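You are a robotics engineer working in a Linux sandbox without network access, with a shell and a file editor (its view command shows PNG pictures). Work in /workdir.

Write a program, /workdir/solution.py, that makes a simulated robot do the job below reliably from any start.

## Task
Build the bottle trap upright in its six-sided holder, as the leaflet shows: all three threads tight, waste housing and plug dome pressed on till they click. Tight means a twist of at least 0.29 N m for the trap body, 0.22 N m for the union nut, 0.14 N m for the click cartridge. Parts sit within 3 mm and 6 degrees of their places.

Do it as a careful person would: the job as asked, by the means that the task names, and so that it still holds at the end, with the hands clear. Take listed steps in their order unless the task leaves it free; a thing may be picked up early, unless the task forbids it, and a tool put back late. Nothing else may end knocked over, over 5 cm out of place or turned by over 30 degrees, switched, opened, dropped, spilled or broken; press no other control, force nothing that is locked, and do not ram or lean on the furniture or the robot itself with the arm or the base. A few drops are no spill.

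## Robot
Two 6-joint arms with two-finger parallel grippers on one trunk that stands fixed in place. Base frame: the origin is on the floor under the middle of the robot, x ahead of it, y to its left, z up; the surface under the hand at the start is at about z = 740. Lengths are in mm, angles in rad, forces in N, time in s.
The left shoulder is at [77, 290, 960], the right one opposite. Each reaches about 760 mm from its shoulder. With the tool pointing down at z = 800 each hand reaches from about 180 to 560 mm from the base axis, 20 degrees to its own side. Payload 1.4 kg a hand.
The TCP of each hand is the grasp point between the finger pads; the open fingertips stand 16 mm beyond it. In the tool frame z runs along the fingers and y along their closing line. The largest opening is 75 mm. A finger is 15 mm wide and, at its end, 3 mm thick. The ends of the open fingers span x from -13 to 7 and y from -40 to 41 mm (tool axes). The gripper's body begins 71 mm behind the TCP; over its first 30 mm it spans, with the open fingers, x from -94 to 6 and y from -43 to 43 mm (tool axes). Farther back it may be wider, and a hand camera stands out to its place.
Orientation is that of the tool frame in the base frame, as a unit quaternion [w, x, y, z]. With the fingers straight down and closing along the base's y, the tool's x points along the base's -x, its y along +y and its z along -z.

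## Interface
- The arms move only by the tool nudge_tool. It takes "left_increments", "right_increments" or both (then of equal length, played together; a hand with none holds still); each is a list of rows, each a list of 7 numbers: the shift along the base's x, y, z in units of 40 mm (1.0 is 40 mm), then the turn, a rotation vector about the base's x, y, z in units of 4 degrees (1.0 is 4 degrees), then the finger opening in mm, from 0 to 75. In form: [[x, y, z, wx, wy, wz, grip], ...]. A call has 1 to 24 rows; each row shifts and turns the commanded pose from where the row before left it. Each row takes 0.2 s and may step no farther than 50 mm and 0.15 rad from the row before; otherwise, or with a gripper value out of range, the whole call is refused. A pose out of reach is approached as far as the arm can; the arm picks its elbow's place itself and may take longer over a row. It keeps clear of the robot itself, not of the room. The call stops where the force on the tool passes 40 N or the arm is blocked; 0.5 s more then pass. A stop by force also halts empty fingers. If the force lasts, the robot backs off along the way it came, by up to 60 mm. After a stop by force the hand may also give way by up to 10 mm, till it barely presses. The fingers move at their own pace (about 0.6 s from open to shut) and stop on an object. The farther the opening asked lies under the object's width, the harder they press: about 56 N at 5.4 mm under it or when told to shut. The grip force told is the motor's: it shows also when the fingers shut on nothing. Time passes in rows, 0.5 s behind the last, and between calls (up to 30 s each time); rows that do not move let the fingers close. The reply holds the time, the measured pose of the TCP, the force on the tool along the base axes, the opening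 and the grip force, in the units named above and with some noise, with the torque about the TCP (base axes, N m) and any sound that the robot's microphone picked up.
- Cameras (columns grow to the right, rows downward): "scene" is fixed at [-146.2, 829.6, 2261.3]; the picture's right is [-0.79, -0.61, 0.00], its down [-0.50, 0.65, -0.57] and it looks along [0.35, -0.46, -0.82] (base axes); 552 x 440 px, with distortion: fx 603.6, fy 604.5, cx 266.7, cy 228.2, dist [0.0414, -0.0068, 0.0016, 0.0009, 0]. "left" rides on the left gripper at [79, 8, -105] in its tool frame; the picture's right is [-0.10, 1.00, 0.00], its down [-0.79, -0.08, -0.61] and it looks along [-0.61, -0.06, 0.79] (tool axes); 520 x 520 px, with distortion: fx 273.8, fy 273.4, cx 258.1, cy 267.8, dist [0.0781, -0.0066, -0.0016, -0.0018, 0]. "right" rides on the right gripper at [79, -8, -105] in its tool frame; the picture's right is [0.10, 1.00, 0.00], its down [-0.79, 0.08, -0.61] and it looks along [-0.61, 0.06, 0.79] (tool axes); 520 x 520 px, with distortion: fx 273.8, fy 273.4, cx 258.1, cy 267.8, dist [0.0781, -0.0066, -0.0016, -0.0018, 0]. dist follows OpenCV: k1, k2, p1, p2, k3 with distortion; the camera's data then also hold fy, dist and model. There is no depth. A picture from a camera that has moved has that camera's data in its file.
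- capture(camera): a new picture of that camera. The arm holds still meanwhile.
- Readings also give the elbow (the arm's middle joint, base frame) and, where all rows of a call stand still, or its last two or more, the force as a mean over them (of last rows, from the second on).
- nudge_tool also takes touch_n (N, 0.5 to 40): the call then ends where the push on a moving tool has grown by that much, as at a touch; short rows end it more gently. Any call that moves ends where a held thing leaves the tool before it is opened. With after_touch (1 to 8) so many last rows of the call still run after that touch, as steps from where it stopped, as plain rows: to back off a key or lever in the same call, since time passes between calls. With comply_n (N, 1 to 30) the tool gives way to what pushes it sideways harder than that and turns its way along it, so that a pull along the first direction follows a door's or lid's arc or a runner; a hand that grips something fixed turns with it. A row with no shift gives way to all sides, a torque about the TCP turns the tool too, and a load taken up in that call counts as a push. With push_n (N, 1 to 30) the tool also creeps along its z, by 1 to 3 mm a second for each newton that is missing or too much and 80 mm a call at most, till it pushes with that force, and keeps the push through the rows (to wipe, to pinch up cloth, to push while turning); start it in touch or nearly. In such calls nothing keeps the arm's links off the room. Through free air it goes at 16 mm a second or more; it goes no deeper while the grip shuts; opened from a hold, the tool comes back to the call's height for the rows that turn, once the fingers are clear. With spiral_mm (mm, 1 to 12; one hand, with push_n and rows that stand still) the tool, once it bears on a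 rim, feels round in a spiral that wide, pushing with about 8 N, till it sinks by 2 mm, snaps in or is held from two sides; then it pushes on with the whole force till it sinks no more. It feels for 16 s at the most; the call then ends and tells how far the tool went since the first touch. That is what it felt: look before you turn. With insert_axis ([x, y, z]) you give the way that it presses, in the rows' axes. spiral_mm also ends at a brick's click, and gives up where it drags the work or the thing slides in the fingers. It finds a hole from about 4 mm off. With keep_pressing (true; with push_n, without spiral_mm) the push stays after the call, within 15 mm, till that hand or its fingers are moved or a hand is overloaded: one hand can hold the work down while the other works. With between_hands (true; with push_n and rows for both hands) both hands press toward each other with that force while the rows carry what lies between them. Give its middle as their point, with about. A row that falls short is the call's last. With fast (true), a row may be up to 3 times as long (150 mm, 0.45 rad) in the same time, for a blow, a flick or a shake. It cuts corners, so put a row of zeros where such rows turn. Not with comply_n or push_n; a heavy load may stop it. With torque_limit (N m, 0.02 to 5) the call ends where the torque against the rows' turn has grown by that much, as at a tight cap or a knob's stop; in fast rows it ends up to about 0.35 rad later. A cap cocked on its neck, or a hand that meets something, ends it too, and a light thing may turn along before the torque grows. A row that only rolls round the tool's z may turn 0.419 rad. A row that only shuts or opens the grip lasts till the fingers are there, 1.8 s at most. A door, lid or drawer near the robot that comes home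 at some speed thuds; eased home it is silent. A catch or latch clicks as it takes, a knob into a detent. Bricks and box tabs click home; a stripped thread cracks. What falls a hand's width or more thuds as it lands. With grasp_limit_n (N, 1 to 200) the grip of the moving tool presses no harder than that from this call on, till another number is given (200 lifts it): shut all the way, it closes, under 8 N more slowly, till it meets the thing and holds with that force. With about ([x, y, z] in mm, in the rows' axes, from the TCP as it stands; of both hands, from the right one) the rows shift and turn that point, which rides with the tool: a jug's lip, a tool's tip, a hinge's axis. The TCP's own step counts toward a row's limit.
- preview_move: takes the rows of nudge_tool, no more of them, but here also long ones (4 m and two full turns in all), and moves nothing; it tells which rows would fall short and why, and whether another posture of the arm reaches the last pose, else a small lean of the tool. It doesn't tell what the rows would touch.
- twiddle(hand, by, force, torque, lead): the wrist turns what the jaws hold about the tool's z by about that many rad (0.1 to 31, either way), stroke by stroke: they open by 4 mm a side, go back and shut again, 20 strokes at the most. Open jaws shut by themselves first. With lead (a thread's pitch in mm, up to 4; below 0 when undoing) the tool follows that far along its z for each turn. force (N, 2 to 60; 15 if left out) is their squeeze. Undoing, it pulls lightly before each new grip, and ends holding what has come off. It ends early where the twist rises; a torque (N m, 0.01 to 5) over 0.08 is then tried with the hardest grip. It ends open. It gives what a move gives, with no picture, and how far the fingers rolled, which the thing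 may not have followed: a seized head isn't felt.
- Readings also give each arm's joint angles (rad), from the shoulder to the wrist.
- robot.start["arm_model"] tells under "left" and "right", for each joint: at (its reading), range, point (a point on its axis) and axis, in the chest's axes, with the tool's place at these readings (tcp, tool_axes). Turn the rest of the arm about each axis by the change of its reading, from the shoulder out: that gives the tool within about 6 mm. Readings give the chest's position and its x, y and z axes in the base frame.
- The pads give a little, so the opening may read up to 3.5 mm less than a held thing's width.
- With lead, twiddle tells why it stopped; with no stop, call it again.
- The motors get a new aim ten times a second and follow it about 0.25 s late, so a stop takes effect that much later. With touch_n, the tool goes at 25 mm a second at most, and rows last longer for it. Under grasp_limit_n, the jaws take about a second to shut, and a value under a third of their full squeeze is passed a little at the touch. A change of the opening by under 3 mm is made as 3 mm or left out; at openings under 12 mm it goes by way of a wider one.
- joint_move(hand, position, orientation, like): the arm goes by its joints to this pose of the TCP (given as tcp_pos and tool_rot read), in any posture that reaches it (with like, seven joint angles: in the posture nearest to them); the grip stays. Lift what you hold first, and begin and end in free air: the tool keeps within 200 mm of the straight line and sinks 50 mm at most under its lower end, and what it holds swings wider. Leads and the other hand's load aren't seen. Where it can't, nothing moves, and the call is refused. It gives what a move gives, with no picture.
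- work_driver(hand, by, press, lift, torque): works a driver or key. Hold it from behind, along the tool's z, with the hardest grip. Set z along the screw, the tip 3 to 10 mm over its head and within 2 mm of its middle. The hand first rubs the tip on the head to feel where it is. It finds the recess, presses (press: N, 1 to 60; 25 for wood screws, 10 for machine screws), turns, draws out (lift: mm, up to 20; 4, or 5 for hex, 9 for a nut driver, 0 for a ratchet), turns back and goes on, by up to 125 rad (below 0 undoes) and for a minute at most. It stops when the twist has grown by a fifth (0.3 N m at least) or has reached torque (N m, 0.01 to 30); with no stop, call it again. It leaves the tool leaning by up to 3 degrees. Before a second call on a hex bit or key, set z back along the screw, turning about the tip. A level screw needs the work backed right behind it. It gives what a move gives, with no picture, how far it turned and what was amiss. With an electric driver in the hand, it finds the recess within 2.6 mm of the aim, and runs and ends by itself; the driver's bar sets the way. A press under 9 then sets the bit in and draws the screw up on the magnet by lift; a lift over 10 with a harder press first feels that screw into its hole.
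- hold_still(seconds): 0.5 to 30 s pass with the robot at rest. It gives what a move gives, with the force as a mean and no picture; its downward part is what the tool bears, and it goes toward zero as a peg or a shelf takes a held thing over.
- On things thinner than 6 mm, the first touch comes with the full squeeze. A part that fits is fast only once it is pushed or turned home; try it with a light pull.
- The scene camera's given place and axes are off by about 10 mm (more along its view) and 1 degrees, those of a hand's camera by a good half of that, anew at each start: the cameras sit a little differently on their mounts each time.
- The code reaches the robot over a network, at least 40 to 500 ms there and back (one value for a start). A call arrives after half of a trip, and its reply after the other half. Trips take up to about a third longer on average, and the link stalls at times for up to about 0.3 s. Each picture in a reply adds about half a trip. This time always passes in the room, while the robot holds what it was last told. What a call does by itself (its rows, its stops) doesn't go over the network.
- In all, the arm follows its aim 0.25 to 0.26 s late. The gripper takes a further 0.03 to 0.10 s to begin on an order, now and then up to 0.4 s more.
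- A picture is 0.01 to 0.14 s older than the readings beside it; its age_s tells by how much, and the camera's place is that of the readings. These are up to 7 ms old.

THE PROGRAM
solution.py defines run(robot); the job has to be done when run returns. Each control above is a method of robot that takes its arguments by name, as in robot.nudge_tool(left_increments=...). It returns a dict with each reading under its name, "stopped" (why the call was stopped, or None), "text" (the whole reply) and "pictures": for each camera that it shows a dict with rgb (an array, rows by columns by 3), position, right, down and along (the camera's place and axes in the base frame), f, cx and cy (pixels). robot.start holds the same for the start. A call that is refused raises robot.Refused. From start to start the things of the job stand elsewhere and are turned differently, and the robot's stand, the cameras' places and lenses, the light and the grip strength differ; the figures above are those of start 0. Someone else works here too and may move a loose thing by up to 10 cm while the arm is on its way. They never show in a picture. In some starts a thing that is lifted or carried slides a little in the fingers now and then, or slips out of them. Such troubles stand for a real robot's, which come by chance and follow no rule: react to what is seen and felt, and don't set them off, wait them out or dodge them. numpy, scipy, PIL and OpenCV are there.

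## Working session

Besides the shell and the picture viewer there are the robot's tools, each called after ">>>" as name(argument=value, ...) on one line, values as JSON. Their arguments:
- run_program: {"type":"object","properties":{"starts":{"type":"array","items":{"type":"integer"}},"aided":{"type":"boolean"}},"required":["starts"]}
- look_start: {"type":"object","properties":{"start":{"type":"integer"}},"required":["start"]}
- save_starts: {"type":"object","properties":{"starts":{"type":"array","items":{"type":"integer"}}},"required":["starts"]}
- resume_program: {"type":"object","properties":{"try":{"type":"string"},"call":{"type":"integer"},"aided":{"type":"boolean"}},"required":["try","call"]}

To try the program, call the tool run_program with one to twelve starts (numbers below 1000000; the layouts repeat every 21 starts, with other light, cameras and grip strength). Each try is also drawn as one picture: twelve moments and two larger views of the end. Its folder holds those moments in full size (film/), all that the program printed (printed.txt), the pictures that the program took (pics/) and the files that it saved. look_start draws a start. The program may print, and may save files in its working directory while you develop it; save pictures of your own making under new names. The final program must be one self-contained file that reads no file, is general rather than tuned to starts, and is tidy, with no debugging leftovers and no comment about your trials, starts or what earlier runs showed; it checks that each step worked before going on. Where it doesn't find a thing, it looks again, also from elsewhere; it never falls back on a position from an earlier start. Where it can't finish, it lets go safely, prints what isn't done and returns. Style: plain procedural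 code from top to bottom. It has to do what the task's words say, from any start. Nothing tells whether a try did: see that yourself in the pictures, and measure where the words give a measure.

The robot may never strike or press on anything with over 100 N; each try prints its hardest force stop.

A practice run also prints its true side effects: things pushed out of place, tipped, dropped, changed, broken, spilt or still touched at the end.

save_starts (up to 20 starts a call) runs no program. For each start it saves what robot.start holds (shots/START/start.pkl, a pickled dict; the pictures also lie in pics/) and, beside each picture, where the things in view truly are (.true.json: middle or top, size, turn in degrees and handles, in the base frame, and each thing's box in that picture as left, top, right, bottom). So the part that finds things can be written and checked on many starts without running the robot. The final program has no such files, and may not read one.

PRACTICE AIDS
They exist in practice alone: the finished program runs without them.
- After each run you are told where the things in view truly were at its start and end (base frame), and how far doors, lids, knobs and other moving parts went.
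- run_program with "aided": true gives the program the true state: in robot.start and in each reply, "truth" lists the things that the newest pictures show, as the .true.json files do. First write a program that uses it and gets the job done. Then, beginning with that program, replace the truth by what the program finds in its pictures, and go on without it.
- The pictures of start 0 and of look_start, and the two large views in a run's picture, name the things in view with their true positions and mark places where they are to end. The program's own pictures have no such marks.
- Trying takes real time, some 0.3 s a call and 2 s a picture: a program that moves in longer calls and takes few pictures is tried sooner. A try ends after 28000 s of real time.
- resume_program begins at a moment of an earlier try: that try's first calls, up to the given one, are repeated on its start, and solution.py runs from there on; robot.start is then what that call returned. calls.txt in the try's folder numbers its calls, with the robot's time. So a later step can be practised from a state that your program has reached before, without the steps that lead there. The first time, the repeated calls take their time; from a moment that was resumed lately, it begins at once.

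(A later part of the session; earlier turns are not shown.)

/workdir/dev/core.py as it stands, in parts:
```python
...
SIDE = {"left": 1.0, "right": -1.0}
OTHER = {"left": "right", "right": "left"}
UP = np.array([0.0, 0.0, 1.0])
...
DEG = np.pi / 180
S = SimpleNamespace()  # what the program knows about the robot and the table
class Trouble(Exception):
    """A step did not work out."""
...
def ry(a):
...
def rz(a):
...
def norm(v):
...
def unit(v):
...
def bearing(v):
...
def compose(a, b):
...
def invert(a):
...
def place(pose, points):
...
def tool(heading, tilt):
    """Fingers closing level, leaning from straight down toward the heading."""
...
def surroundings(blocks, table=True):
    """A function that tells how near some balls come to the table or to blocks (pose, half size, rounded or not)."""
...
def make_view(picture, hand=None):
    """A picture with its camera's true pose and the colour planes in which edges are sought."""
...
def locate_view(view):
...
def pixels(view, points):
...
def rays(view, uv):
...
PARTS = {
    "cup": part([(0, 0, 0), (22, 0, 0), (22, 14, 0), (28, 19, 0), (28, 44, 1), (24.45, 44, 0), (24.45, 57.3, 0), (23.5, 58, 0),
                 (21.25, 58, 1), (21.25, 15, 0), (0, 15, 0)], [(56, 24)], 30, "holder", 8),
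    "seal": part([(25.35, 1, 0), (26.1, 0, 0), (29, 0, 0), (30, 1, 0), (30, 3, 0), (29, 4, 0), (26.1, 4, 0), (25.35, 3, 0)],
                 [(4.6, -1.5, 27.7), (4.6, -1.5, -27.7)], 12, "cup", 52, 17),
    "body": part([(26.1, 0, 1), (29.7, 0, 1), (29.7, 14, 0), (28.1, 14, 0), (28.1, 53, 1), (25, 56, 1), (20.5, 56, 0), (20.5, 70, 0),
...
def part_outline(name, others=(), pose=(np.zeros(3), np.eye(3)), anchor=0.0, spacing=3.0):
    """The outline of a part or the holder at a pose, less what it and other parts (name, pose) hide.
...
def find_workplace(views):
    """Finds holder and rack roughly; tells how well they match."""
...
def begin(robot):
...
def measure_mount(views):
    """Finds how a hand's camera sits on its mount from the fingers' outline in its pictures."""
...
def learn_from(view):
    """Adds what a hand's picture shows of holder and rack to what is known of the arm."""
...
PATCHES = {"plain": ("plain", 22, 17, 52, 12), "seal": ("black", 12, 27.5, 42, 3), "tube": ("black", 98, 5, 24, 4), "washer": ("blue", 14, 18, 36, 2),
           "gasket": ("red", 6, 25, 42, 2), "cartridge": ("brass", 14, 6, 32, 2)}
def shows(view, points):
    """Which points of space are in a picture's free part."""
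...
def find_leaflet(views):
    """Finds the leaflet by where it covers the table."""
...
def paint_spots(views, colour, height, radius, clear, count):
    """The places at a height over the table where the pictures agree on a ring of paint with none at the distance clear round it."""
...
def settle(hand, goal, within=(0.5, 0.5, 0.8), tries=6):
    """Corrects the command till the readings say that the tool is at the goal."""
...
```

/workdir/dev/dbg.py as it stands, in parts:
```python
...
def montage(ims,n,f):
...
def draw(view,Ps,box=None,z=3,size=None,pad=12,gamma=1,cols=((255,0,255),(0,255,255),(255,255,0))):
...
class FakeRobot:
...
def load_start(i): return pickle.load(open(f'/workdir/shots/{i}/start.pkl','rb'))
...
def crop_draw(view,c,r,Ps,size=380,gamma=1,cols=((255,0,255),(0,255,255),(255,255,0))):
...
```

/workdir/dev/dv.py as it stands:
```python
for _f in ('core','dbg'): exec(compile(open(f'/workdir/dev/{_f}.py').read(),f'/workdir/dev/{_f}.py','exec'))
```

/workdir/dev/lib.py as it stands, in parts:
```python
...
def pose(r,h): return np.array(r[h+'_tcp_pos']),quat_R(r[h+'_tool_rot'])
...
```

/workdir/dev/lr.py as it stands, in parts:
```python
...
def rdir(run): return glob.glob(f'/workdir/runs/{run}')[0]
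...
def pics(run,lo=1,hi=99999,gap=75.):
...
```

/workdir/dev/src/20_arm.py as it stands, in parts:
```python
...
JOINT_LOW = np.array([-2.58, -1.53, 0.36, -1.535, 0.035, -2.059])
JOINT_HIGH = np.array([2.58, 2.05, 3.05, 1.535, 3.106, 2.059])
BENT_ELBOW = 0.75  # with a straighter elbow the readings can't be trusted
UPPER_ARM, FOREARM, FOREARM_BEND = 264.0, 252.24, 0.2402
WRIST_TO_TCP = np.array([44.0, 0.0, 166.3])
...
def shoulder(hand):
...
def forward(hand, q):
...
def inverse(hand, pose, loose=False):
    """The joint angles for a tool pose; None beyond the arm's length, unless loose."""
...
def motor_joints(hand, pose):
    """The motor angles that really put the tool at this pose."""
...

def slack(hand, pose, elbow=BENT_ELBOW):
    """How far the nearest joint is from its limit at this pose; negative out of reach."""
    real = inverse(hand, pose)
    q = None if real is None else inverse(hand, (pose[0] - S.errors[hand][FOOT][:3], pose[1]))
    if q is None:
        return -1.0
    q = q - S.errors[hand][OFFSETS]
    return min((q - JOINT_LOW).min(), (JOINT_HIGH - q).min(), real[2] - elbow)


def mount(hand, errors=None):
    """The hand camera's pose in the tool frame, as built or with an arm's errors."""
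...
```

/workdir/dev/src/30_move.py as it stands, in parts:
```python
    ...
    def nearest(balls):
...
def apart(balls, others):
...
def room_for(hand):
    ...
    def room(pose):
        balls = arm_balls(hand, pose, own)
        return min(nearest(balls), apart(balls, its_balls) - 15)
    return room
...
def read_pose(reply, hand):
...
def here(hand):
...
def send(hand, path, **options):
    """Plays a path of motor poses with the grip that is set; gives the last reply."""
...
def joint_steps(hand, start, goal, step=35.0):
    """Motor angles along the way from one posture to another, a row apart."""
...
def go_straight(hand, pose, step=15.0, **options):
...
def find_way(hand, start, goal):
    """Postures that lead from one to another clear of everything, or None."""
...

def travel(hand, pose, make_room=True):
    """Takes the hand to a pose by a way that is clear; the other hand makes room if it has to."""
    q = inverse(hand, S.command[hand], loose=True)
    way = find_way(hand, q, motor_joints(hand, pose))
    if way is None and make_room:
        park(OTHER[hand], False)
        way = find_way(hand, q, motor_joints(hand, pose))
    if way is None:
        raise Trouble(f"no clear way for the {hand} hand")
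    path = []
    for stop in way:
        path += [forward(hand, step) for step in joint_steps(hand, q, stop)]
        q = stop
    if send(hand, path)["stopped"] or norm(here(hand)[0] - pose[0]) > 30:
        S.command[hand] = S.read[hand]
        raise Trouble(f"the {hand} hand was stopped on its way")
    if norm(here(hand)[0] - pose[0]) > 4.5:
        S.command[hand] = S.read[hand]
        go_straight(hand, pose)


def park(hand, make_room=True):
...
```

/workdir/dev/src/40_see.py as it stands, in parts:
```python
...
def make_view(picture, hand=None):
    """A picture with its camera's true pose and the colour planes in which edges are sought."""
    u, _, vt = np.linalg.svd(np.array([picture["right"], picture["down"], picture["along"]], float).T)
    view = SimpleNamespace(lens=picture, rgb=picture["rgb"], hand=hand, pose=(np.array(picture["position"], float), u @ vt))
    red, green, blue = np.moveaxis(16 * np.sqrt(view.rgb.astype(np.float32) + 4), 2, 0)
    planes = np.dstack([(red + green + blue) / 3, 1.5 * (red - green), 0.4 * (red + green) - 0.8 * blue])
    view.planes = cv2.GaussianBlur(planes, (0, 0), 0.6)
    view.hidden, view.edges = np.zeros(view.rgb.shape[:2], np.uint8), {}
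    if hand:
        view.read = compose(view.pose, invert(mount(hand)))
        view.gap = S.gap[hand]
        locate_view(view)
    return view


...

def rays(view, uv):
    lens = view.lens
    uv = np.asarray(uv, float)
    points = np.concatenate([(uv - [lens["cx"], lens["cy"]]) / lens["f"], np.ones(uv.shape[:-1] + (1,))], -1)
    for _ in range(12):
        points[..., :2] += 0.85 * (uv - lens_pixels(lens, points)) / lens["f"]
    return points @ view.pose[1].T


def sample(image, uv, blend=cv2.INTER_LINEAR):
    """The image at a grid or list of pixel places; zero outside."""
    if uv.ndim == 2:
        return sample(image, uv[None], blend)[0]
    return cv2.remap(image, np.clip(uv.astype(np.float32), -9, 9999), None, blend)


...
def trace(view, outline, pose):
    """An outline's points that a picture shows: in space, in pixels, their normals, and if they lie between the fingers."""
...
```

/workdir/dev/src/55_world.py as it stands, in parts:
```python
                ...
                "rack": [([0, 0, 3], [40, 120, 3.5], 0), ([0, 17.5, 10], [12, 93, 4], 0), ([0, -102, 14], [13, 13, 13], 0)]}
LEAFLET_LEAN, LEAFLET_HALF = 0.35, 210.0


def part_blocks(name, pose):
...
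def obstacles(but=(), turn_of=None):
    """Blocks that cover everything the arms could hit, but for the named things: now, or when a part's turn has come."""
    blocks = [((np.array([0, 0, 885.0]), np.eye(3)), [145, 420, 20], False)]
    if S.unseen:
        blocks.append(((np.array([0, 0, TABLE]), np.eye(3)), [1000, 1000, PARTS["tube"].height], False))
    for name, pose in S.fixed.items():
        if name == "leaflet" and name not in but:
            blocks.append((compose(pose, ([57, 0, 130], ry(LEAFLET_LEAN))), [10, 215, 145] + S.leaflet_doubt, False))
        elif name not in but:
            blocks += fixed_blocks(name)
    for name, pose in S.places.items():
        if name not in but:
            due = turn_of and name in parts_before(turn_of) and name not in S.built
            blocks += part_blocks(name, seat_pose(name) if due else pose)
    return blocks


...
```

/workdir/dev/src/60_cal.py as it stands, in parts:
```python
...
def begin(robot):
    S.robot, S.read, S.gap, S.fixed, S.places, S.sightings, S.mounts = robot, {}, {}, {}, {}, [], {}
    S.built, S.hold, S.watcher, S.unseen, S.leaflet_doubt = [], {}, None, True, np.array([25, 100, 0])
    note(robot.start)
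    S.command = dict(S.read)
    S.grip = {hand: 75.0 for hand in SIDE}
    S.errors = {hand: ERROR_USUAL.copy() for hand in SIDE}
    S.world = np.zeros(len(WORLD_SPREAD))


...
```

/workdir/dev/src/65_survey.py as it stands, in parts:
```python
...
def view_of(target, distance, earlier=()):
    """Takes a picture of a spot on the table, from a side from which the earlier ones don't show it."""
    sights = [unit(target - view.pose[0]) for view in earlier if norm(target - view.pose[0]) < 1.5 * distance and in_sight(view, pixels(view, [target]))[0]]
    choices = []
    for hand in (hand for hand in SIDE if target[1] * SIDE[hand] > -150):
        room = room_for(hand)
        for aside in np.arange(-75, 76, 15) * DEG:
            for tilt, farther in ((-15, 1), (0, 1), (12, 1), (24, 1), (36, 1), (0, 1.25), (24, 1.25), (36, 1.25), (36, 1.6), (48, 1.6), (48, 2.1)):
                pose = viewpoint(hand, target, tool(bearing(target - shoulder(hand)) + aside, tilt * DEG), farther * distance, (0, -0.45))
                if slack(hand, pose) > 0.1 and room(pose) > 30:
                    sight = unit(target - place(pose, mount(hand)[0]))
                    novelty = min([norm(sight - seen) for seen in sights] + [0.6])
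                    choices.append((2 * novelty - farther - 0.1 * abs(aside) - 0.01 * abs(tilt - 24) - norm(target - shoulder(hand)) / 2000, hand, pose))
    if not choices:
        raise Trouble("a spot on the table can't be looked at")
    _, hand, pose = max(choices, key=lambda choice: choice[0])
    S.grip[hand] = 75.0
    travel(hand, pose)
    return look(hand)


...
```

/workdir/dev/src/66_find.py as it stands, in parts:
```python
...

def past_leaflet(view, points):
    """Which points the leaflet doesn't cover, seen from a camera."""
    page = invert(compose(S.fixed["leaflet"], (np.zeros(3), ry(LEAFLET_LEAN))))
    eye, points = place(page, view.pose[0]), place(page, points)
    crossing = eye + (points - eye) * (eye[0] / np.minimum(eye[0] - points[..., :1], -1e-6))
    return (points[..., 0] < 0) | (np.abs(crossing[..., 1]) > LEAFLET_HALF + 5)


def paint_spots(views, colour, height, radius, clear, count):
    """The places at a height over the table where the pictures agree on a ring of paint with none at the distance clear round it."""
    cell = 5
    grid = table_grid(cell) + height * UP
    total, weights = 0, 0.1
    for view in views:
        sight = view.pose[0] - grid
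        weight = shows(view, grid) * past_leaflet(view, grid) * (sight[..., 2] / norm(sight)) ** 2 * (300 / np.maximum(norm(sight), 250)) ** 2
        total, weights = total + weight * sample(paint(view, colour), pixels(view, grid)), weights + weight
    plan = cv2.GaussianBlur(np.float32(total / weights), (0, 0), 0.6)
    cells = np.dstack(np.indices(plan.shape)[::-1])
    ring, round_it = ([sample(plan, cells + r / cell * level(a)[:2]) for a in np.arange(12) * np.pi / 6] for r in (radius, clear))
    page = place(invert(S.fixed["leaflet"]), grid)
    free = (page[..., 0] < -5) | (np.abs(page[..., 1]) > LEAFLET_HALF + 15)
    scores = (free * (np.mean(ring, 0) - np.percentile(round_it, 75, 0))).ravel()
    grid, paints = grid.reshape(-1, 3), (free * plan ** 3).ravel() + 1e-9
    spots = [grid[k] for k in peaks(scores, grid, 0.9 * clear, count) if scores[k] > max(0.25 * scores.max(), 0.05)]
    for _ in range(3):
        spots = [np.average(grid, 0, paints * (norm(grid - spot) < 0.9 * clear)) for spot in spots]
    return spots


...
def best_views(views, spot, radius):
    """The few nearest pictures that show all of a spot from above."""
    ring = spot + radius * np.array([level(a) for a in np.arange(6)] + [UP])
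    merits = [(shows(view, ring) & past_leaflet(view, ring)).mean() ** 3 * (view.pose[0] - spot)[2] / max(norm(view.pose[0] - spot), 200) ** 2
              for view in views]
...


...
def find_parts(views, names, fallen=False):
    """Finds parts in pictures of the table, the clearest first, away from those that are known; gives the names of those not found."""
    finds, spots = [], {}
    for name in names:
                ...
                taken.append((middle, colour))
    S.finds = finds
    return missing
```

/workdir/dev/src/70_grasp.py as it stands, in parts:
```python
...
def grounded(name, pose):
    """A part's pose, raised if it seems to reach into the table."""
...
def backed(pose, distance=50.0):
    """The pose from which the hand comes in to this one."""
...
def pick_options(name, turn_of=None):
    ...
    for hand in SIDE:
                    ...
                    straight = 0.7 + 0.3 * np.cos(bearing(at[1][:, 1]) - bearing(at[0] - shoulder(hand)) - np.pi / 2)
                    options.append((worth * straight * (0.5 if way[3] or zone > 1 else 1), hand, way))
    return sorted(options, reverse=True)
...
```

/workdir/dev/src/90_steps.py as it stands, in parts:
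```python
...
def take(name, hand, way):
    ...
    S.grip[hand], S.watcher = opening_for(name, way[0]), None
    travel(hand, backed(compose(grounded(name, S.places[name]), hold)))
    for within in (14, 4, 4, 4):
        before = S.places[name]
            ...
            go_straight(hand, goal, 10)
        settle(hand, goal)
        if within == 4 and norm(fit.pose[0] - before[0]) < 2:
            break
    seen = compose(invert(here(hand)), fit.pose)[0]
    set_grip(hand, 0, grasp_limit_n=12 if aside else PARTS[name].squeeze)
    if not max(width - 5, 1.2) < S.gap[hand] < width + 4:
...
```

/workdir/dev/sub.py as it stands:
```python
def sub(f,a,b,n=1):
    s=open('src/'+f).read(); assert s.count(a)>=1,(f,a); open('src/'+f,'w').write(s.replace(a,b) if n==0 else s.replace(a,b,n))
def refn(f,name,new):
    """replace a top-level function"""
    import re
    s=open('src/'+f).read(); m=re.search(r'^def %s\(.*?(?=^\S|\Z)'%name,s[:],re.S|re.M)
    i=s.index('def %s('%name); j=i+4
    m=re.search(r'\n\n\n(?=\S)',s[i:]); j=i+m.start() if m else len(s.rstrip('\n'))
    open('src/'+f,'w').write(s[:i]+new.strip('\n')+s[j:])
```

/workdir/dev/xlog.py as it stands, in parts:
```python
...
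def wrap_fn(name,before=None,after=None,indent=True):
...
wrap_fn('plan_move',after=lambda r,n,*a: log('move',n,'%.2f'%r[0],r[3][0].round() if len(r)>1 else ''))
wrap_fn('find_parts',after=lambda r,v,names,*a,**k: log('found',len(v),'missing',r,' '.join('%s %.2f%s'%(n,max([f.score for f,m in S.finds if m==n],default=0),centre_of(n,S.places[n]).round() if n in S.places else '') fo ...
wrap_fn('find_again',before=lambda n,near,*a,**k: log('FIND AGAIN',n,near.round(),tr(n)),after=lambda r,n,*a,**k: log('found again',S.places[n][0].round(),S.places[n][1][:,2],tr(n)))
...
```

```bash
cd /workdir/dev; export OMP_NUM_THREADS=1
python3 - <<'E'
exec(open('sub.py').read())
sub('20_arm.py','''    """How far the nearest joint is from its limit at this pose; negative out of reach."""''','''    """How far the nearest joint is from its limit at this pose, or the hand from the trunk (in 100 mm); negative out of reach."""''')
sub('20_arm.py','''    return min((q - JOINT_LOW).min(), (JOINT_HIGH - q).min(), real[2] - elbow)''','''    least = min((q - JOINT_LOW).min(), (JOINT_HIGH - q).min(), real[2] - elbow)
    return min(least, off_trunk(forward(hand, q)) / 100) if least > 0 and pose[0][0] < 350 else least''')
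sub('20_arm.py','''def slack(''','''def off_trunk(pose):
    """How far a hand is from where the robot would stop it for fear of meeting its own trunk."""
    balls = np.abs(place(pose, [[80, 0, -120], [-41, 0, -60]]))
    plate = norm(np.maximum(np.abs(balls - [0, 0, 831]) - [141, 414, 22], 0))
    column = np.hypot(norm((balls - shoulder("left"))[:, :2]) - 45, np.maximum(np.abs(balls[:, 2] - 925) - 75, 0))
    return (np.minimum(plate, column) - [41, 91]).min()


def slack(''')
sub('20_arm.py','''BENT_ELBOW = 0.75''','''BACKLASH = 0.085 * DEG  # to either side, in the first joint
BENT_ELBOW = 0.75''')
sub('30_move.py','''        return min(nearest(balls), apart(balls, its_balls) - 15)''','''        return min(nearest(balls), apart(balls, its_balls) - 15, off_trunk(pose) + 15)''')
refn('30_move.py','note','''
def with_backlash(hand, read):
    """A read pose, turned by what the first joint's link trails its motor."""
    R = rz(S.trail[hand])
    return shoulder(hand) + R @ (read[0] - shoulder(hand)), R @ read[1]


def note(reply):
    S.reply = reply
    for hand in SIDE:
        read = read_pose(reply, hand)
        motor = bearing(place(read, -WRIST_TO_TCP) - shoulder(hand))
        S.trail[hand] = np.clip(S.trail[hand] + S.motor.get(hand, motor) - motor, -BACKLASH, BACKLASH)
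        S.motor[hand], S.read[hand], S.gap[hand] = motor, with_backlash(hand, read), reply[hand + "_finger_gap"]
    return reply
''')
sub('40_see.py','''        view.read = compose(view.pose, invert(mount(hand)))''','''        view.read = with_backlash(hand, compose(view.pose, invert(mount(hand))))''')
sub('60_cal.py','''    note(robot.start)
''','''    S.motor, S.trail, S.tried = {}, {hand: 0.0 for hand in SIDE}, []
    note(robot.start)
''')
refn('30_move.py','travel','''
def travel(hand, pose, make_room=True):
    """Takes the hand to a pose by a way that is clear; the other hand makes room if it has to."""
    for _ in range(3):
        q = inverse(hand, S.command[hand], loose=True)
        way = find_way(hand, q, motor_joints(hand, pose))
        if way is None and make_room:
            park(OTHER[hand], False)
            way = find_way(hand, q, motor_joints(hand, pose))
        if way is None:
            raise Trouble(f"no clear way for the {hand} hand")
        path = [forward(hand, step) for a, b in zip([q, *way], way) for step in joint_steps(hand, a, b)]
        if send(hand, path)["stopped"]:
            break
        miss = norm(here(hand)[0] - pose[0])
        if miss > 4.5:
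            S.command[hand] = S.read[hand]
        if miss < 30:
            return go_straight(hand, pose) if miss > 4.5 else S.reply
    raise Trouble(f"the {hand} hand was stopped on its way")
''')
sub('70_grasp.py','''                    options.append((worth * straight * (0.5 if way[3] or zone > 1 else 1), hand, way))''','''                    tries = sum(norm(at[0] - old[0]) < 30 and np.trace(at[1].T @ old[1]) > 2.85 for old in S.tried)
                    options.append((worth * straight * 0.6 ** tries * (0.5 if way[3] or zone > 1 else 1), hand, way))''')
sub('90_steps.py','''    travel(hand, backed(compose(grounded(name, S.places[name]), hold)))
''','''    S.tried.append(compose(grounded(name, S.places[name]), hold))
    travel(hand, backed(S.tried[-1]))
''')
sub('90_steps.py','''        settle(hand, goal)
        if within == 4''','''        settle(hand, goal)
        if norm(here(hand)[0] - goal[0]) > 6:
            go_straight(hand, backed(here(hand)))
            return False
        if within == 4''')
E
./build.sh xlog.py; cat lr.py | head -3 >/dev/null; ls ../runs/046_start37 | grep -v '^s0' | tr '\n' ' '; W=400 ./lg.sh 046_start37 0 200 '!!' | head; cat dbg.py | head -40
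```

```text
calls.txt film film.png log.txt pics printed.txt rec.pkl solution.py  87 found 40 missing ['strainer'] cup 0.66[664. 26. 766.] seal 0.75[351. -305. 756.] body 0.64[475. -139. 767.] tube 0.47[466. -6. 792.] washer 0.67[303. -353. 759.] nut 0.51[649. -86. 750.] housing 0.62[656. -201. 764.] gasket 0.57[530. -613. 744.] strainer 0.25 cartridge 0.55[433. -478. 748.] dome 0.46[447. -370. 750.]
 119 found 56 missing ['strainer'] strainer 0.17
 119 found 56 missing ['strainer'] strainer 0.30
 119 END t213 cpu58
import pickle
np.set_printoptions(precision=2,suppress=True,linewidth=170)
def montage(ims,n,f):
    H=max(i.shape[0] for i in ims);W=max(i.shape[1] for i in ims)
    M=np.zeros((H*((len(ims)+n-1)//n),W*n,3),np.uint8)
    for j,im in enumerate(ims): M[(j//n)*H:(j//n)*H+im.shape[0],(j%n)*W:(j%n)*W+im.shape[1]]=im
    cv2.imwrite(f,M[...,::-1])
def draw(view,Ps,box=None,z=3,size=None,pad=12,gamma=1,cols=((255,0,255),(0,255,255),(255,255,0))):
    if not isinstance(Ps,list): Ps=[Ps]
    im=view.rgb; uvs=[pixels(view,P) for P in Ps]; uv=np.concatenate(uvs)
    if gamma!=1: im=(255*(im/255.)**gamma).astype(np.uint8)
    if box is None: box=np.clip(np.r_[uv.min(0)-pad,uv.max(0)+pad].astype(int),0,max(im.shape))
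    box=np.array(box)
    if box[2]-box[0]<4 or box[3]-box[1]<4: box=np.array([0,0,520,520])
    if size: z=size/max(box[2]-box[0],box[3]-box[1])
    out=cv2.resize(im[box[1]:box[3],box[0]:box[2]],None,fx=z,fy=z,interpolation=cv2.INTER_CUBIC)
    for k,uv in enumerate(uvs):
        for u in np.clip(uv,-999,999): cv2.circle(out,tuple(int(v) for v in ((u-box[:2]+0.5)*z-0.5)*16),13,cols[k%len(cols)],-1,cv2.LINE_AA,4)
    return out
def outl(view,outline,pose): return place(pose,outline(place(invert(pose),view.pose[0]))[0])
class FakeRobot:
    def __init__(s,st): s.start=st
def load_start(i): return pickle.load(open(f'/workdir/shots/{i}/start.pkl','rb'))
def truth_of(i):
    import json; T={}
    for j in (i%21,i%21+21):
        for c in ('scene','left','right'):
            try:
                for t in json.load(open(f'/workdir/shots/{j}/pics/000_{c}.true.json'))['things']: T[t['name']]=t
            except FileNotFoundError: pass
    return T
def load_state(run):
    d,T,more=pickle.load(open(f'/workdir/runs/{run}/state.pkl','rb')); vars(S).update(d); return T,more
def crop(view,c,r,size=380,gamma=1,upright=True):
    """picture around a 3D point, turned so that up is up"""
    uv=pixels(view,c); k=r*view.lens['f']/((c-view.pose[0])@view.pose[1][:,2])
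    d=pixels(view,c+[0,0,1.])-uv; a=np.degrees(np.arctan2(d[0],-d[1])) if upright else 0
    M=cv2.getRotationMatrix2D(tuple(map(float,uv)),a,size/2/k); M[:,2]+=size/2-uv
    im=view.rgb if gamma==1 else (255*(view.rgb/255.)**gamma).astype(np.uint8)
    return cv2.warpAffine(im,M,(size,size),flags=cv2.INTER_CUBIC),M
```

```bash
cd /workdir/dev; export OMP_NUM_THREADS=1; grep -n "def with_backlash\|def off_trunk" core.py; cat >> lr.py <<'E'
def defaults():
    for k,v in dict(motor={},trail={h:0. for h in SIDE},tried=[]).items():
        if not hasattr(S,k): setattr(S,k,v)
_load=load
def load(run,n=None):
    r=_load(run,n); defaults(); return r
def replay(run,start,hi=119):
    """redo the calibration from a run's pictures"""
    st=load_start(start); begin(FakeRobot(st))
    f=sorted(glob.glob(rdir(run)+'/pics/*scene.png'))[-1]; j=json.load(open(f[:-4]+'.json')); j['rgb']=cv2.imread(f)[...,::-1].copy()
    find_workplace([make_view(j)]); V=pics(run,3,hi)
    for h in SIDE: measure_mount([v for v in V if v.hand==h][:6])
    for v in V: locate_view(v); learn_from(v)
    for v in V: locate_view(v)
    return V
E
cat > t17.py <<'E'
exec(open('lr.py').read())
V=replay('046_start37',37); find_leaflet(V[:40])
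pickle.dump({k:v for k,v in vars(S).items() if k not in('robot','finds')},open('s37.pkl','wb'))
print(S.fixed['holder'][0],len(V))
c=np.array([101,-471,751.]); ims=[]
for v in V:
    if shows(v,c[None])[0]:
        im=crop_draw(v,c,70,[trace(v,part_outline('strainer'),(c-11*UP,np.eye(3)))[0]],size=260); cv2.putText(im,'%d %s %.0f'%(v.k,v.hand[0],norm(v.pose[0]-c)),(3,14),0,.5,(255,255,0),1); ims.append(im); print(v.k,v.pose[0].round())
montage(ims,5,'a.png')
print(place(invert(S.fixed['holder']),c))
print([s.round() for s in paint_spots(V[:40],*PATCHES['plain'])])
print([s.round() for s in paint_spots(V,*PATCHES['plain'])])
E
python3 t17.py
```

```text
199:def off_trunk(pose):
290:def with_backlash(hand, read):
[ 507.37 -225.57  740.  ] 45
8 [ 378.   14. 1006.]
10 [269. -84. 932.]
15 [537. 118. 982.]
18 [329.  79. 909.]
30 [570. 109. 924.]
32 [356.  28. 963.]
57 [ 258. -370. 1075.]
60 [ 220. -253. 1047.]
99 [ 110. -406. 1061.]
101 [ 110. -406. 1061.]
[-113.87 -460.87   11.  ]
[array([ 443., -367.,  762.]), array([643., -88., 762.]), array([ 472., -135.,  762.]), array([ 662., -201.,  762.]), array([668.,  28., 762.]), array([ 797., -151.,  762.]), array([ -32., -414.,  762.]), array([ 168., -112.,  762.]), array([ 780., -172.,  762.]), array([ 673., -303.,  762.]), array([670.,  30., 762.]), array([  97., -446.,  762.])]
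[array([ 443., -367.,  762.]), array([644., -87., 762.]), array([ 472., -135.,  762.]), array([ 662., -201.,  762.]), array([667.,  27., 762.]), array([ 798., -150.,  762.]), array([ -32., -414.,  762.]), array([ 783., -169.,  762.]), array([ 168., -112.,  762.]), array([ 673., -303.,  762.]), array([668.,  28., 762.]), array([  97., -446.,  762.])]
```

View /workdir/dev/a.png

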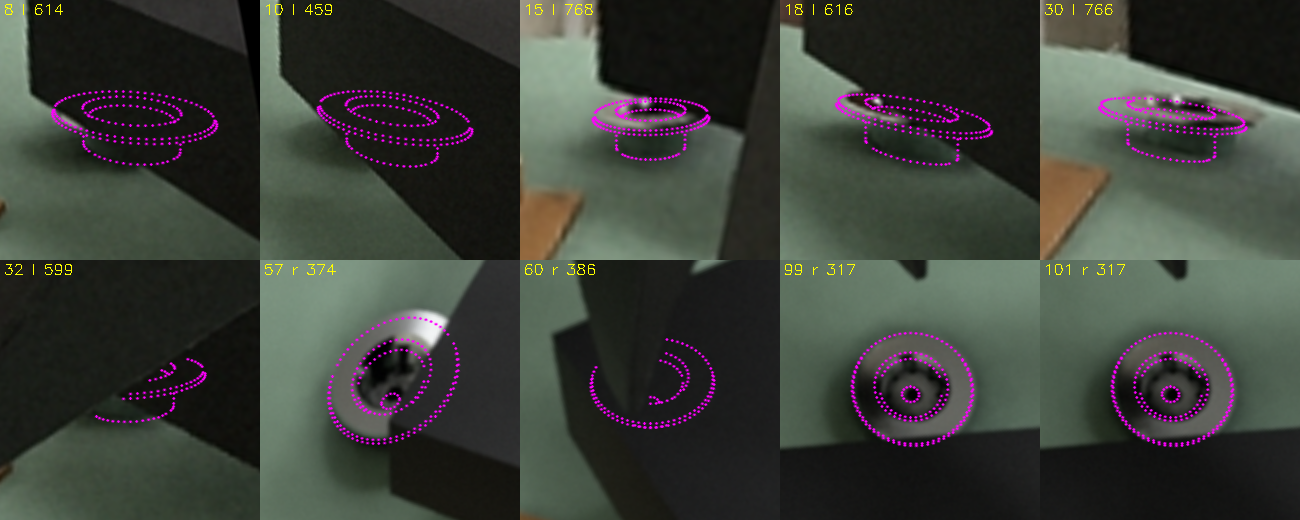

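```bash
cd /workdir/dev; export OMP_NUM_THREADS=1; cat > t18.py <<'E'
exec(open('lr.py').read())
vars(S).update(pickle.load(open('s37.pkl','rb')))
V=[v for v in pics('046_start37',3,119) if v.k in (8,15,30,57,99,60)]
def box(x0,x1,y,z0,z1):
    P=[]
    for u in np.linspace(0,1,60):
        for z in (z0,z1): P+= [[x1,-y+2*y*u,z],[x0+(x1-x0)*u,-y,z]]
        P+=[[x1,-y,z0+(z1-z0)*u]]
    return np.array(P)
ims=[]
for v in V:
    Ps=[box(-100,141,414,809,853),box(-100,145,420,865,905)]
    Ps=[P[(P-v.pose[0])@v.pose[1][:,2]>20] for P in Ps]
    ims.append(draw(v,Ps,[0,0,520,520],z=1,gamma=.6))
montage(ims,3,'a.png')
E
python3 t18.py
```

```text
(no output)
```

View /workdir/dev/a.png

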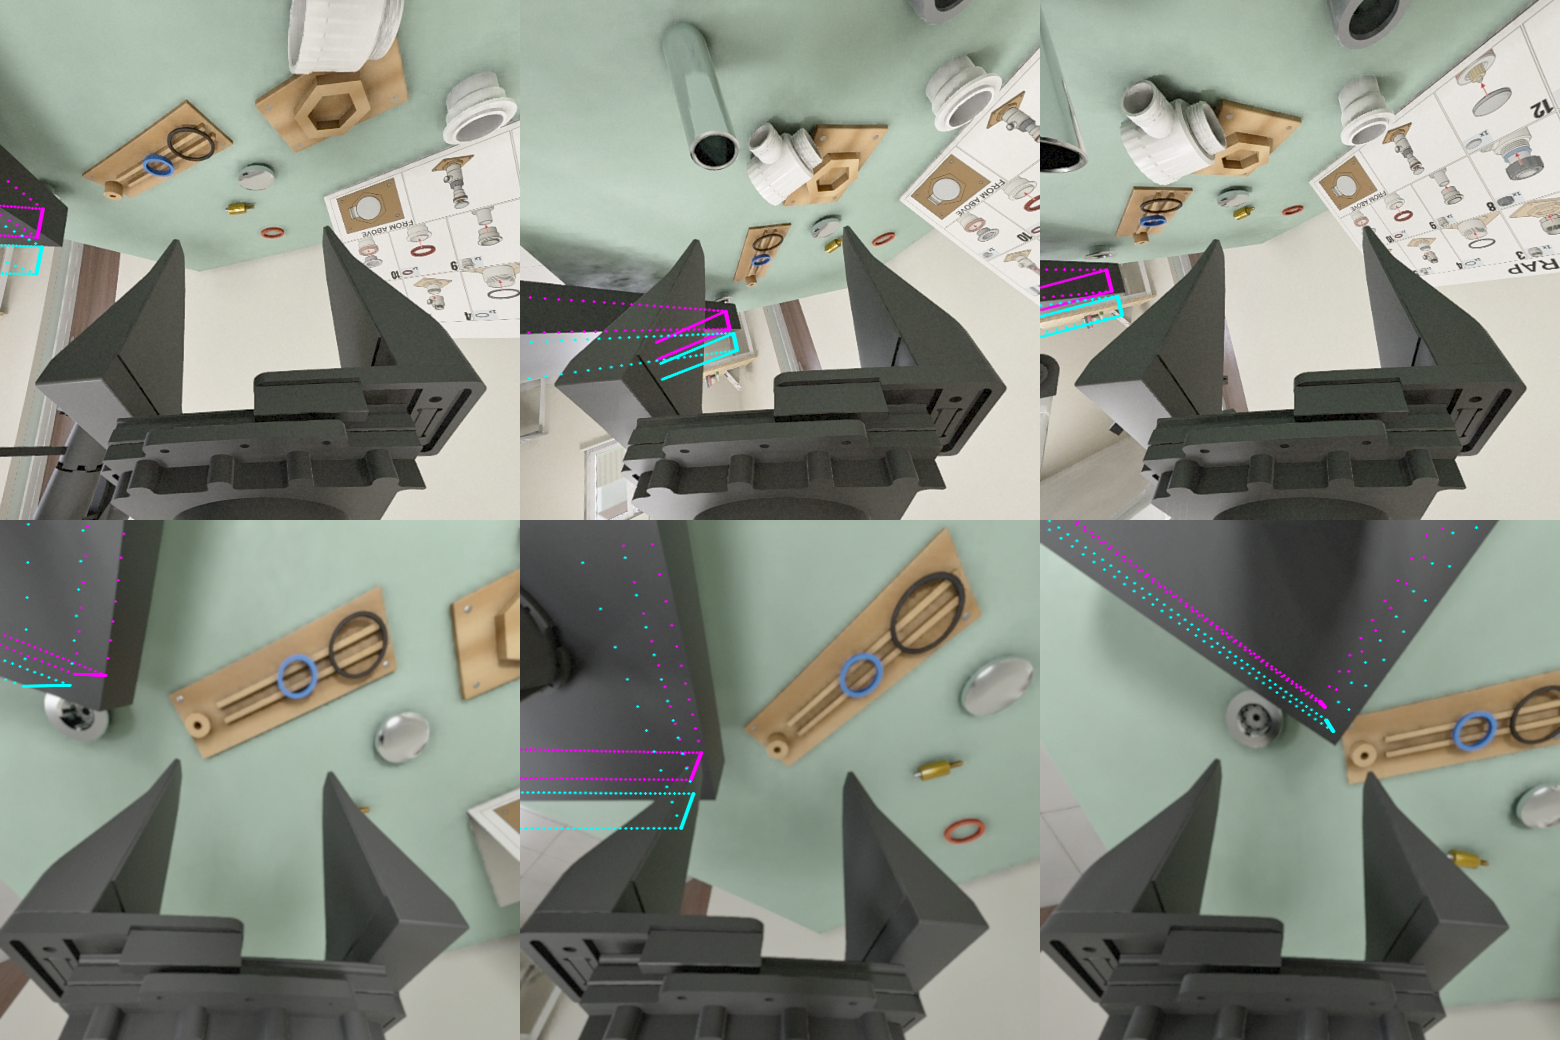

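```bash
cd /workdir/dev; export OMP_NUM_THREADS=1; cat > t18.py <<'E'
exec(open('lr.py').read())
vars(S).update(pickle.load(open('s37.pkl','rb')))
V={v.k:v for v in pics('046_start37',3,119) if v.k in (8,15,30,57,99,60)}
def tri(obs):
    A=np.zeros((3,3)); b=np.zeros(3)
    for k,uv in obs:
        d=unit(rays(V[k],np.array(uv,float))); M=np.eye(3)-np.outer(d,d); A+=M; b+=M@V[k].pose[0]
    p=np.linalg.solve(A,b); return p.round(1),[(pixels(V[k],p)-uv).round() for k,uv in obs]
print(tri([(57,(103,191)),(99,(297,224)),(8,(63,246)),(15,(219,329))]))
print(tri([(57,(132,185)),(60,(204,245)),(8,(68,204)),(15,(213,303))]))
E
python3 t18.py
```

```text
(array([ 163.3, -429.6,  859.7]), [array([-3., -3.]), array([ 0., -1.]), array([-2., -0.]), array([ 2., -1.])])
(array([ 158.7, -435.8,  791.8]), [array([-2.,  1.]), array([-1., -5.]), array([-2.,  2.]), array([ 2., -1.])])
```

```bash
cd /workdir/dev; export OMP_NUM_THREADS=1; cat > t16.py <<'E'
exec(open('lr.py').read())
np.set_printoptions(suppress=True,linewidth=200,precision=0)
X,B,bad=pickle.load(open('prevX.pkl','rb'))
I=np.eye(3)
for r,zc in ((40,925),(50,925),(60,925)):
  own=surroundings([((np.array([0,0,830.]),I),[160,430,30],False)]+[((shoulder(h)+(zc-960)*UP,I),[r,r,75],True) for h in SIDE],False)
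  d=np.array([own(b) for b in B])
  print(r,[(m,int((bad&(d>m)).sum()),int((~bad&(d<=m)).sum())) for m in (0,5,8,10,12,15,20)],np.sort(d[bad])[-12:])
  for k in np.argsort(-d*bad)[:6]: print('  ',X[k][0],X[k][2],d[k].round(),'nearest ball',np.argmin([own(b[None]) for b in B[k]]))
E
python3 t16.py
```

```text
40 [(0, 33, 12), (5, 15, 22), (8, 9, 27), (10, 4, 34), (12, 3, 45), (15, 2, 68), (20, 2, 104)] [ 7.  7.  8.  8.  9.  9.  9. 10. 11. 13. 20. 27.]
   [ 145. -492.  916.] 8.0 27.0 nearest ball 56
   [ 155. -223.  926.] 5.0 20.0 nearest ball 15
   [  82. -459.  844.] 11.0 13.0 nearest ball 29
   [ 169. -456.  856.] 15.0 11.0 nearest ball 56
   [  95. -358.  953.] 15.0 10.0 nearest ball 12
   [  25. -487.  763.] 5.0 9.0 nearest ball 16
50 [(0, 31, 13), (5, 13, 23), (8, 6, 29), (10, 2, 35), (12, 1, 46), (15, 1, 69), (20, 0, 106)] [ 6.  6.  7.  7.  8.  8.  8.  9.  9.  9. 10. 17.]
   [ 145. -492.  916.] 8.0 17.0 nearest ball 56
   [ 155. -223.  926.] 5.0 10.0 nearest ball 15
   [  25. -487.  763.] 5.0 9.0 nearest ball 16
   [  66. -495.  763.] 4.0 9.0 nearest ball 36
   [  86. -499.  798.] 6.0 9.0 nearest ball 16
   [ 211. -474.  784.] 5.0 8.0 nearest ball 36
60 [(0, 29, 14), (5, 11, 24), (8, 4, 30), (10, 0, 36), (12, 0, 47), (15, 0, 70), (20, 0, 106)] [5. 5. 6. 6. 7. 7. 7. 8. 8. 9. 9. 9.]
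   [  25. -487.  763.] 5.0 9.0 nearest ball 16
   [  66. -495.  763.] 4.0 9.0 nearest ball 36
   [  86. -499.  798.] 6.0 9.0 nearest ball 16
   [ 211. -474.  784.] 5.0 8.0 nearest ball 36
   [ 237. -441.  760.] 11.0 8.0 nearest ball 37
   [ 145. -492.  916.] 8.0 7.0 nearest ball 56
```

```bash
cd /workdir/dev; export OMP_NUM_THREADS=1
python3 - <<'E'
exec(open('sub.py').read())
s=open('src/20_arm.py').read(); i=s.index('def off_trunk'); j=s.index('def slack'); open('src/20_arm.py','w').write(s[:i]+s[j:])
sub('20_arm.py','''at this pose, or the hand from the trunk (in 100 mm); negative''','''at this pose; negative''')
sub('20_arm.py','''    least = min((q - JOINT_LOW).min(), (JOINT_HIGH - q).min(), real[2] - elbow)
    return min(least, off_trunk(forward(hand, q)) / 100) if least > 0 and pose[0][0] < 350 else least''','''    return min((q - JOINT_LOW).min(), (JOINT_HIGH - q).min(), real[2] - elbow)''')
sub('30_move.py',''', off_trunk(pose) + 15)''',')')
sub('55_world.py','''    blocks = [((np.array([0, 0, 885.0]), np.eye(3)), [145, 420, 20], False)]
''','''    blocks = [((TRUNK, np.eye(3)), TRUNK_HALF + 13, False)] + [((shoulder(hand) - 35 * UP, np.eye(3)), [70, 70, 85], True) for hand in SIDE]
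''')
sub('55_world.py','''LEAFLET_LEAN, LEAFLET_HALF = 0.35, 210.0
''','''LEAFLET_LEAN, LEAFLET_HALF = 0.35, 210.0
TRUNK, TRUNK_HALF = np.array([0, 0, 830.0]), np.array([160, 430, 30.0])  # the slab that carries the arms
''')
refn('66_find.py','past_leaflet','''
def unscreened(eye, points):
    """Which points neither the leaflet nor the robot's trunk covers, seen from a place."""
    ends = np.array([(TRUNK + side * (TRUNK_HALF + 4) - eye) / (points - eye + 1e-6) for side in (-1, 1)])
    past_trunk = np.maximum(ends.min(0).max(-1), 0) > np.minimum(ends.max(0).min(-1), 1)
    page = invert(compose(S.fixed["leaflet"], (np.zeros(3), ry(LEAFLET_LEAN))))
    eye, points = place(page, eye), place(page, points)
    crossing = eye + (points - eye) * (eye[0] / np.minimum(eye[0] - points[..., :1], -1e-6))
    return past_trunk & ((points[..., 0] < 0) | (np.abs(crossing[..., 1]) > LEAFLET_HALF + 5))
''')
sub('66_find.py','past_leaflet(view, grid)','unscreened(view.pose[0], grid)')
sub('66_find.py','past_leaflet(view, ring)','unscreened(view.pose[0], ring)')
sub('66_find.py','''    S.finds = finds
''','')
sub('65_survey.py','''    sights = [unit(''','''    under = TRUNK_HALF[:2] + 60 - [target[0], abs(target[1])]
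    if under.min() > 0:
        target = target + ([under[0], 0, 0] if under[0] < under[1] else [0, under[1] * np.sign(target[1]), 0])
    sights = [unit(''')
sub('65_survey.py','''                    sight = unit(target - place(pose, mount(hand)[0]))
                    novelty = min([norm(sight - seen) for seen in sights] + [0.6])
''','''                    eye = place(pose, mount(hand)[0])
                    novelty = min([norm(unit(target - eye) - seen) for seen in sights] + [0.6]) + unscreened(eye, target + 10 * UP)
''')
s=open('src/40_see.py').read(); i=s.index('def rays('); j=s.index('def sample('); open('dbg.py','a').write('\n'+s[i:j]); open('src/40_see.py','w').write(s[:i]+s[j:])
s=open('xlog.py').read()
s=s.replace("""wrap_fn('find_parts',after""","""FITS=[]
wrap_fn('fit_resting',after=lambda f,v,n,*a: FITS.append((f,n)))
wrap_fn('find_parts',before=lambda *a,**k: FITS.clear(),after""").replace('in S.finds','in FITS')
open('xlog.py','w').write(s)
E
./build.sh xlog.py; cat > t18.py <<'E'
exec(open('lr.py').read())
vars(S).update(pickle.load(open('s37.pkl','rb')))
V=pics('046_start37',3,119)
_f=fit_resting
def fit_resting(v,n,spot,*a):
    f=_f(v,n,spot,*a)
    if n=='strainer': print('  ',spot.round(),'%.2f'%f.score)
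    return f
for W in ([v for v in V if v.k<=87],V):
    S.places={}; print(len(W),find_parts(W,list(PARTS)),S.places.get('strainer',[0])[0])
S.unseen=True; S.command={h:forward(h,motor_joints(h,(np.array([215, 470 * SIDE[h], 1010.0]), tool(0.8 * SIDE[h], 0.3)))) for h in SIDE}; S.read=dict(S.command); S.grip={h:75 for h in SIDE}
E
python3 t18.py; cat t10.py
```

```text
   [ 442. -366.  762.] 0.27
   [644. -88. 762.] 0.23
   [ 472. -136.  762.] 0.14
   [ 662. -201.  762.] 0.17
   [668.  28. 762.] 0.21
   [  98. -479.  762.] 0.34
   [ 797. -151.  762.] 0.13
   [ 780. -172.  762.] 0.10
   [ 676. -299.  762.] 0.09
   [670.  29. 762.] 0.21
   [ 597. -391.  762.] 0.14
   [ 303. -353.  762.] 0.23
32 ['strainer'] 0
   [ 443. -367.  762.] 0.25
   [  98. -472.  762.] 0.49
   [644. -87. 762.] 0.23
   [ 472. -135.  762.] 0.13
   [ 662. -201.  762.] 0.17
   [667.  27. 762.] 0.22
   [ 798. -150.  762.] 0.13
   [ 783. -169.  762.] 0.11
   [ 673. -303.  762.] 0.09
   [668.  28. 762.] 0.21
   [ 600. -389.  762.] 0.14
   [ 120. -141.  762.] 0.32
45 [] [  99.38 -470.98  738.52]
exec(open('lr.py').read())
import sys
np.set_printoptions(suppress=True,linewidth=200)
def setup(i):
    S.fixed,S.places,S.errors=pickle.load(open(f'lay{i}.pkl','rb'))
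    S.unseen=False; S.built=[]; S.watcher=None; S.hold={}; S.leaflet_doubt=np.zeros(3); S.gap={h:75 for h in SIDE}; S.grip=dict(S.gap)
def wtxt(p): return '%s%d/%d/%d'%(p[1][0],p[2][0],round(p[2][2]/DEG),round(p[2][3]/DEG))
if __name__=='__main__':
  for i in map(int,sys.argv[1:]):
    setup(i); out=[]; t0=time.time()
    for name in PARTS:
        for other in list(PARTS)[len(S.built)+1:]:
            if in_the_way(other):
                o=pick_options(other); p=plan_move(other,o); out.append('EARLY(%s) %s %.2f %s'%(name,other,o[0][0],wtxt(p))); S.places[other]=p[3]
        txt=''; c=centre_of(name,S.places[name])
        for k in range(3):
            o=pick_options(name); d=plan_direct(name,o); w=d[0]
            if w>(0.3,0.1,0)[k]: break
            if not o: txt+=' NONE'; break
            p=plan_move(name,o); txt+=' (%.2f|%.2f)mv'%(w,o[0][0])
            if len(p)<2: txt+='FAIL'; break
            S.places[name]=p[3]; txt+=wtxt(p)
        if txt or w<0.4 or name in('housing','dome') and d[2][2]>44*DEG: out.append('%s[r%d]%s %.2f %s'%(name,min(norm((c-shoulder(h))[:2]) for h in SIDE),txt,w,wtxt(d) if w else ''))
        S.places[name]=seat_pose(name); S.built.append(name)
    print(i,'; '.join(out),'%.0fs'%(time.time()-t0),flush=True)
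```

```bash
cd /workdir/dev; export OMP_NUM_THREADS=1; sed -i 's/S.unseen=False; S.built=\[\]/defaults(); S.unseen=False; S.built=[]/' t10.py; (python3 t10.py 16 3 20 5 0 1 2 4 6 7 > p1.txt 2>&1 &) ; (python3 t10.py 8 9 10 11 12 13 14 15 17 18 19 > p2.txt 2>&1 &); n=$(grep -n "left the tool" ../runs/046_start21/log.txt | head -1 | cut -d: -f1); sed -n "$((n-8)),$((n+8))p" ../runs/046_start21/log.txt | sed 's/  */ /g' | cut -c1-190; grep -h "held" ../runs/046_start{21,24,33,23,26}/log.txt | sed 's/  */ /g; s/T\[.*//' | awk '{print}' | cut -c1-90 | head -60
```

```text
 101 !! stopped in row 3 (right hand): the held thing left the tool; the commanded pose is
 102 held cup 0.11/142 [0.2 0. 0.1] [ 0. -0. -0.] gap 25.3 
 135 held cup 0.76/136 [ 0.6 -0.1 0.9] [-0.1 -0. -0.1] gap 55.5 
 170 held cup 0.50/135 [-0.4 0. 0.1] [-0. 0. -0.] gap 55.3 
 211 held seal 0.83/112 [-0.9 -0.2 0.2] [-1.5 0.3 0.9] gap 4.6 
 282 held body 0.62/219 [ 0.3 0.4 -0. ] [-0.2 0. 0.1] gap 39.1 
 378 held tube 0.38/136 [ 0.3 -0. -0.1] [ 0. -0. -0.] gap 30.6 
 431 held washer 0.69/120 [ 0.8 -0. 0.5] [-0. 0. 0.] gap 39.5 
 490 held nut 0.60/160 [ 1.8 0.1 -0.9] [-0.1 1. 0.1] gap 51.3 
 619 held housing 0.62/206 [1.4 0.1 1. ] [-0. 1. 0.] gap 56.6 
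 688 held gasket 0.66/99 [-1.5 0.3 -0.4] [-0.7 1. 0.7] gap 6.7 
 766 held strainer 0.56/152 [ 1. -0.1 -1.2] [-0. 1.7 0. ] gap 57.4 
 808 held cartridge 0.75/42 [ 2.2 0. -1.2] [0. 6. 0.] gap 20.9 
 840 held cartridge 0.53/78 [ 1.3 -0.3 -4.9] [ 0. 11.4 0. ] gap 20.3 
1104 held dome 0.48/113 [-0.6 0. -0.3] [ 0. 0. -0.] gap 54.9 
 103 held cartridge 0.72/84 [-3.9 0.1 3.2] [-0. 1.2 0.1] gap 20.5 
 135 held cup 0.66/211 [-0.1 0. 0.5] [ 0. 0.1 -0. ] gap 55.3 
 177 held seal 0.90/112 [-0.7 0.5 -0. ] [ 0.1 -0.1 -0. ] gap 4.8 
 262 held body 0.29/184 [-2.2 0.1 8.1] [-0. -3.5 -0. ] gap 39.7 
 289 held body 0.68/225 [ 0.1 -0.5 1.8] [ 0.2 -0.6 -0.3] gap 39.0 
 387 held tube 0.67/136 [-0.5 0. -1.1] [ 0. 0. -0.] gap 31.0 
 569 held washer 0.78/126 [ 0.2 0. -0.5] [-0. -0. 0.] gap 40.3 
 626 held nut 0.59/162 [ 0.1 -0. 0.4] [-0. 0. 0.] gap 51.1 
 747 held housing 0.70/121 [ 0.1 0. -0.1] [-0. 0. 0.] gap 56.6 
 782 held housing 0.68/212 [ 0.8 0. -0.1] [-0. -0. 0.] gap 56.4 
 843 held gasket 0.56/105 [-1.7 -0.1 3.5] [-0.2 0.6 0.2] gap 5.5 
 885 held strainer 0.58/177 [-0.3 0. 0.1] [-0. 0. 0.] gap 58.5 
 930 held cartridge 0.65/88 [1.8 0.3 1.6] [ 0. 0.3 -0.1] gap 20.5 
1086 held dome 0.51/95 [-0.8 0.1 0.3] [ 0.1 -2. -0. ] gap 55.9 
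 100 held cartridge 0.57/82 [0.1 0.1 4. ] [-0. 4. 0.] gap 20.6 
 142 held cup 0.60/129 [ 0.8 -0. 0.2] [-0. 0. 0.] gap 55.3 
 205 held seal 0.57/106 [ 0.2 -0.1 0.3] [-1. 0.6 0.6] gap 4.6 
 276 held body 0.71/173 [-1. 0.1 0. ] [ 0. 0. -0.1] gap 39.1 
 365 held tube 0.57/136 [ 2.6 0. -2.8] [ 0.1 0.4 -0.1] gap 31.0 
 407 held washer 0.49/124 [1.3 0. 0.9] [-0. 0. 0.] gap 39.2 
 454 held nut 0.65/104 [1.4 0.1 0.2] [ 0.1 2.2 -0.1] gap 49.9 
 564 held housing 0.64/199 [-0.4 0.1 0. ] [ 0.1 0.1 -0. ] gap 55.7 
 619 held gasket 0.53/106 [ 1.1 -0. 0.6] [ 0.5 1.4 -0.5] gap 6.1 
 687 held strainer 0.41/164 [-0.2 0. 0.1] [-0. 0. 0.] gap 56.9 
 727 held cartridge 0.63/74 [-0.1 0. 0.2] [ 0. 0. -0.] gap 20.3 
 881 held dome 0.52/114 [ 0. -0. 0.1] [-0. 0. 0.] gap 56.5 
 103 held cup 0.60/218 [-0.4 -0. 0.1] [-0. 0. -0.] gap 53.8 
 159 held seal 0.91/115 [-1.1 -0.6 -0.5] [-0.2 -0.3 0.1] gap 4.8 
 140 held strainer 0.49/177 [ 0.7 -0. 0.6] [-0. 0. 0.] gap 58.3 
 177 held cup 0.64/215 [ 0. 0. -0.1] [ 0. 0. -0.] gap 55.1 
 224 held seal 0.78/104 [ 0.2 -0.1 0.4] [-0.4 -0.4 0.1] gap 4.9 sed: -e expression #1, char 5: invalid usage of line address 0
```

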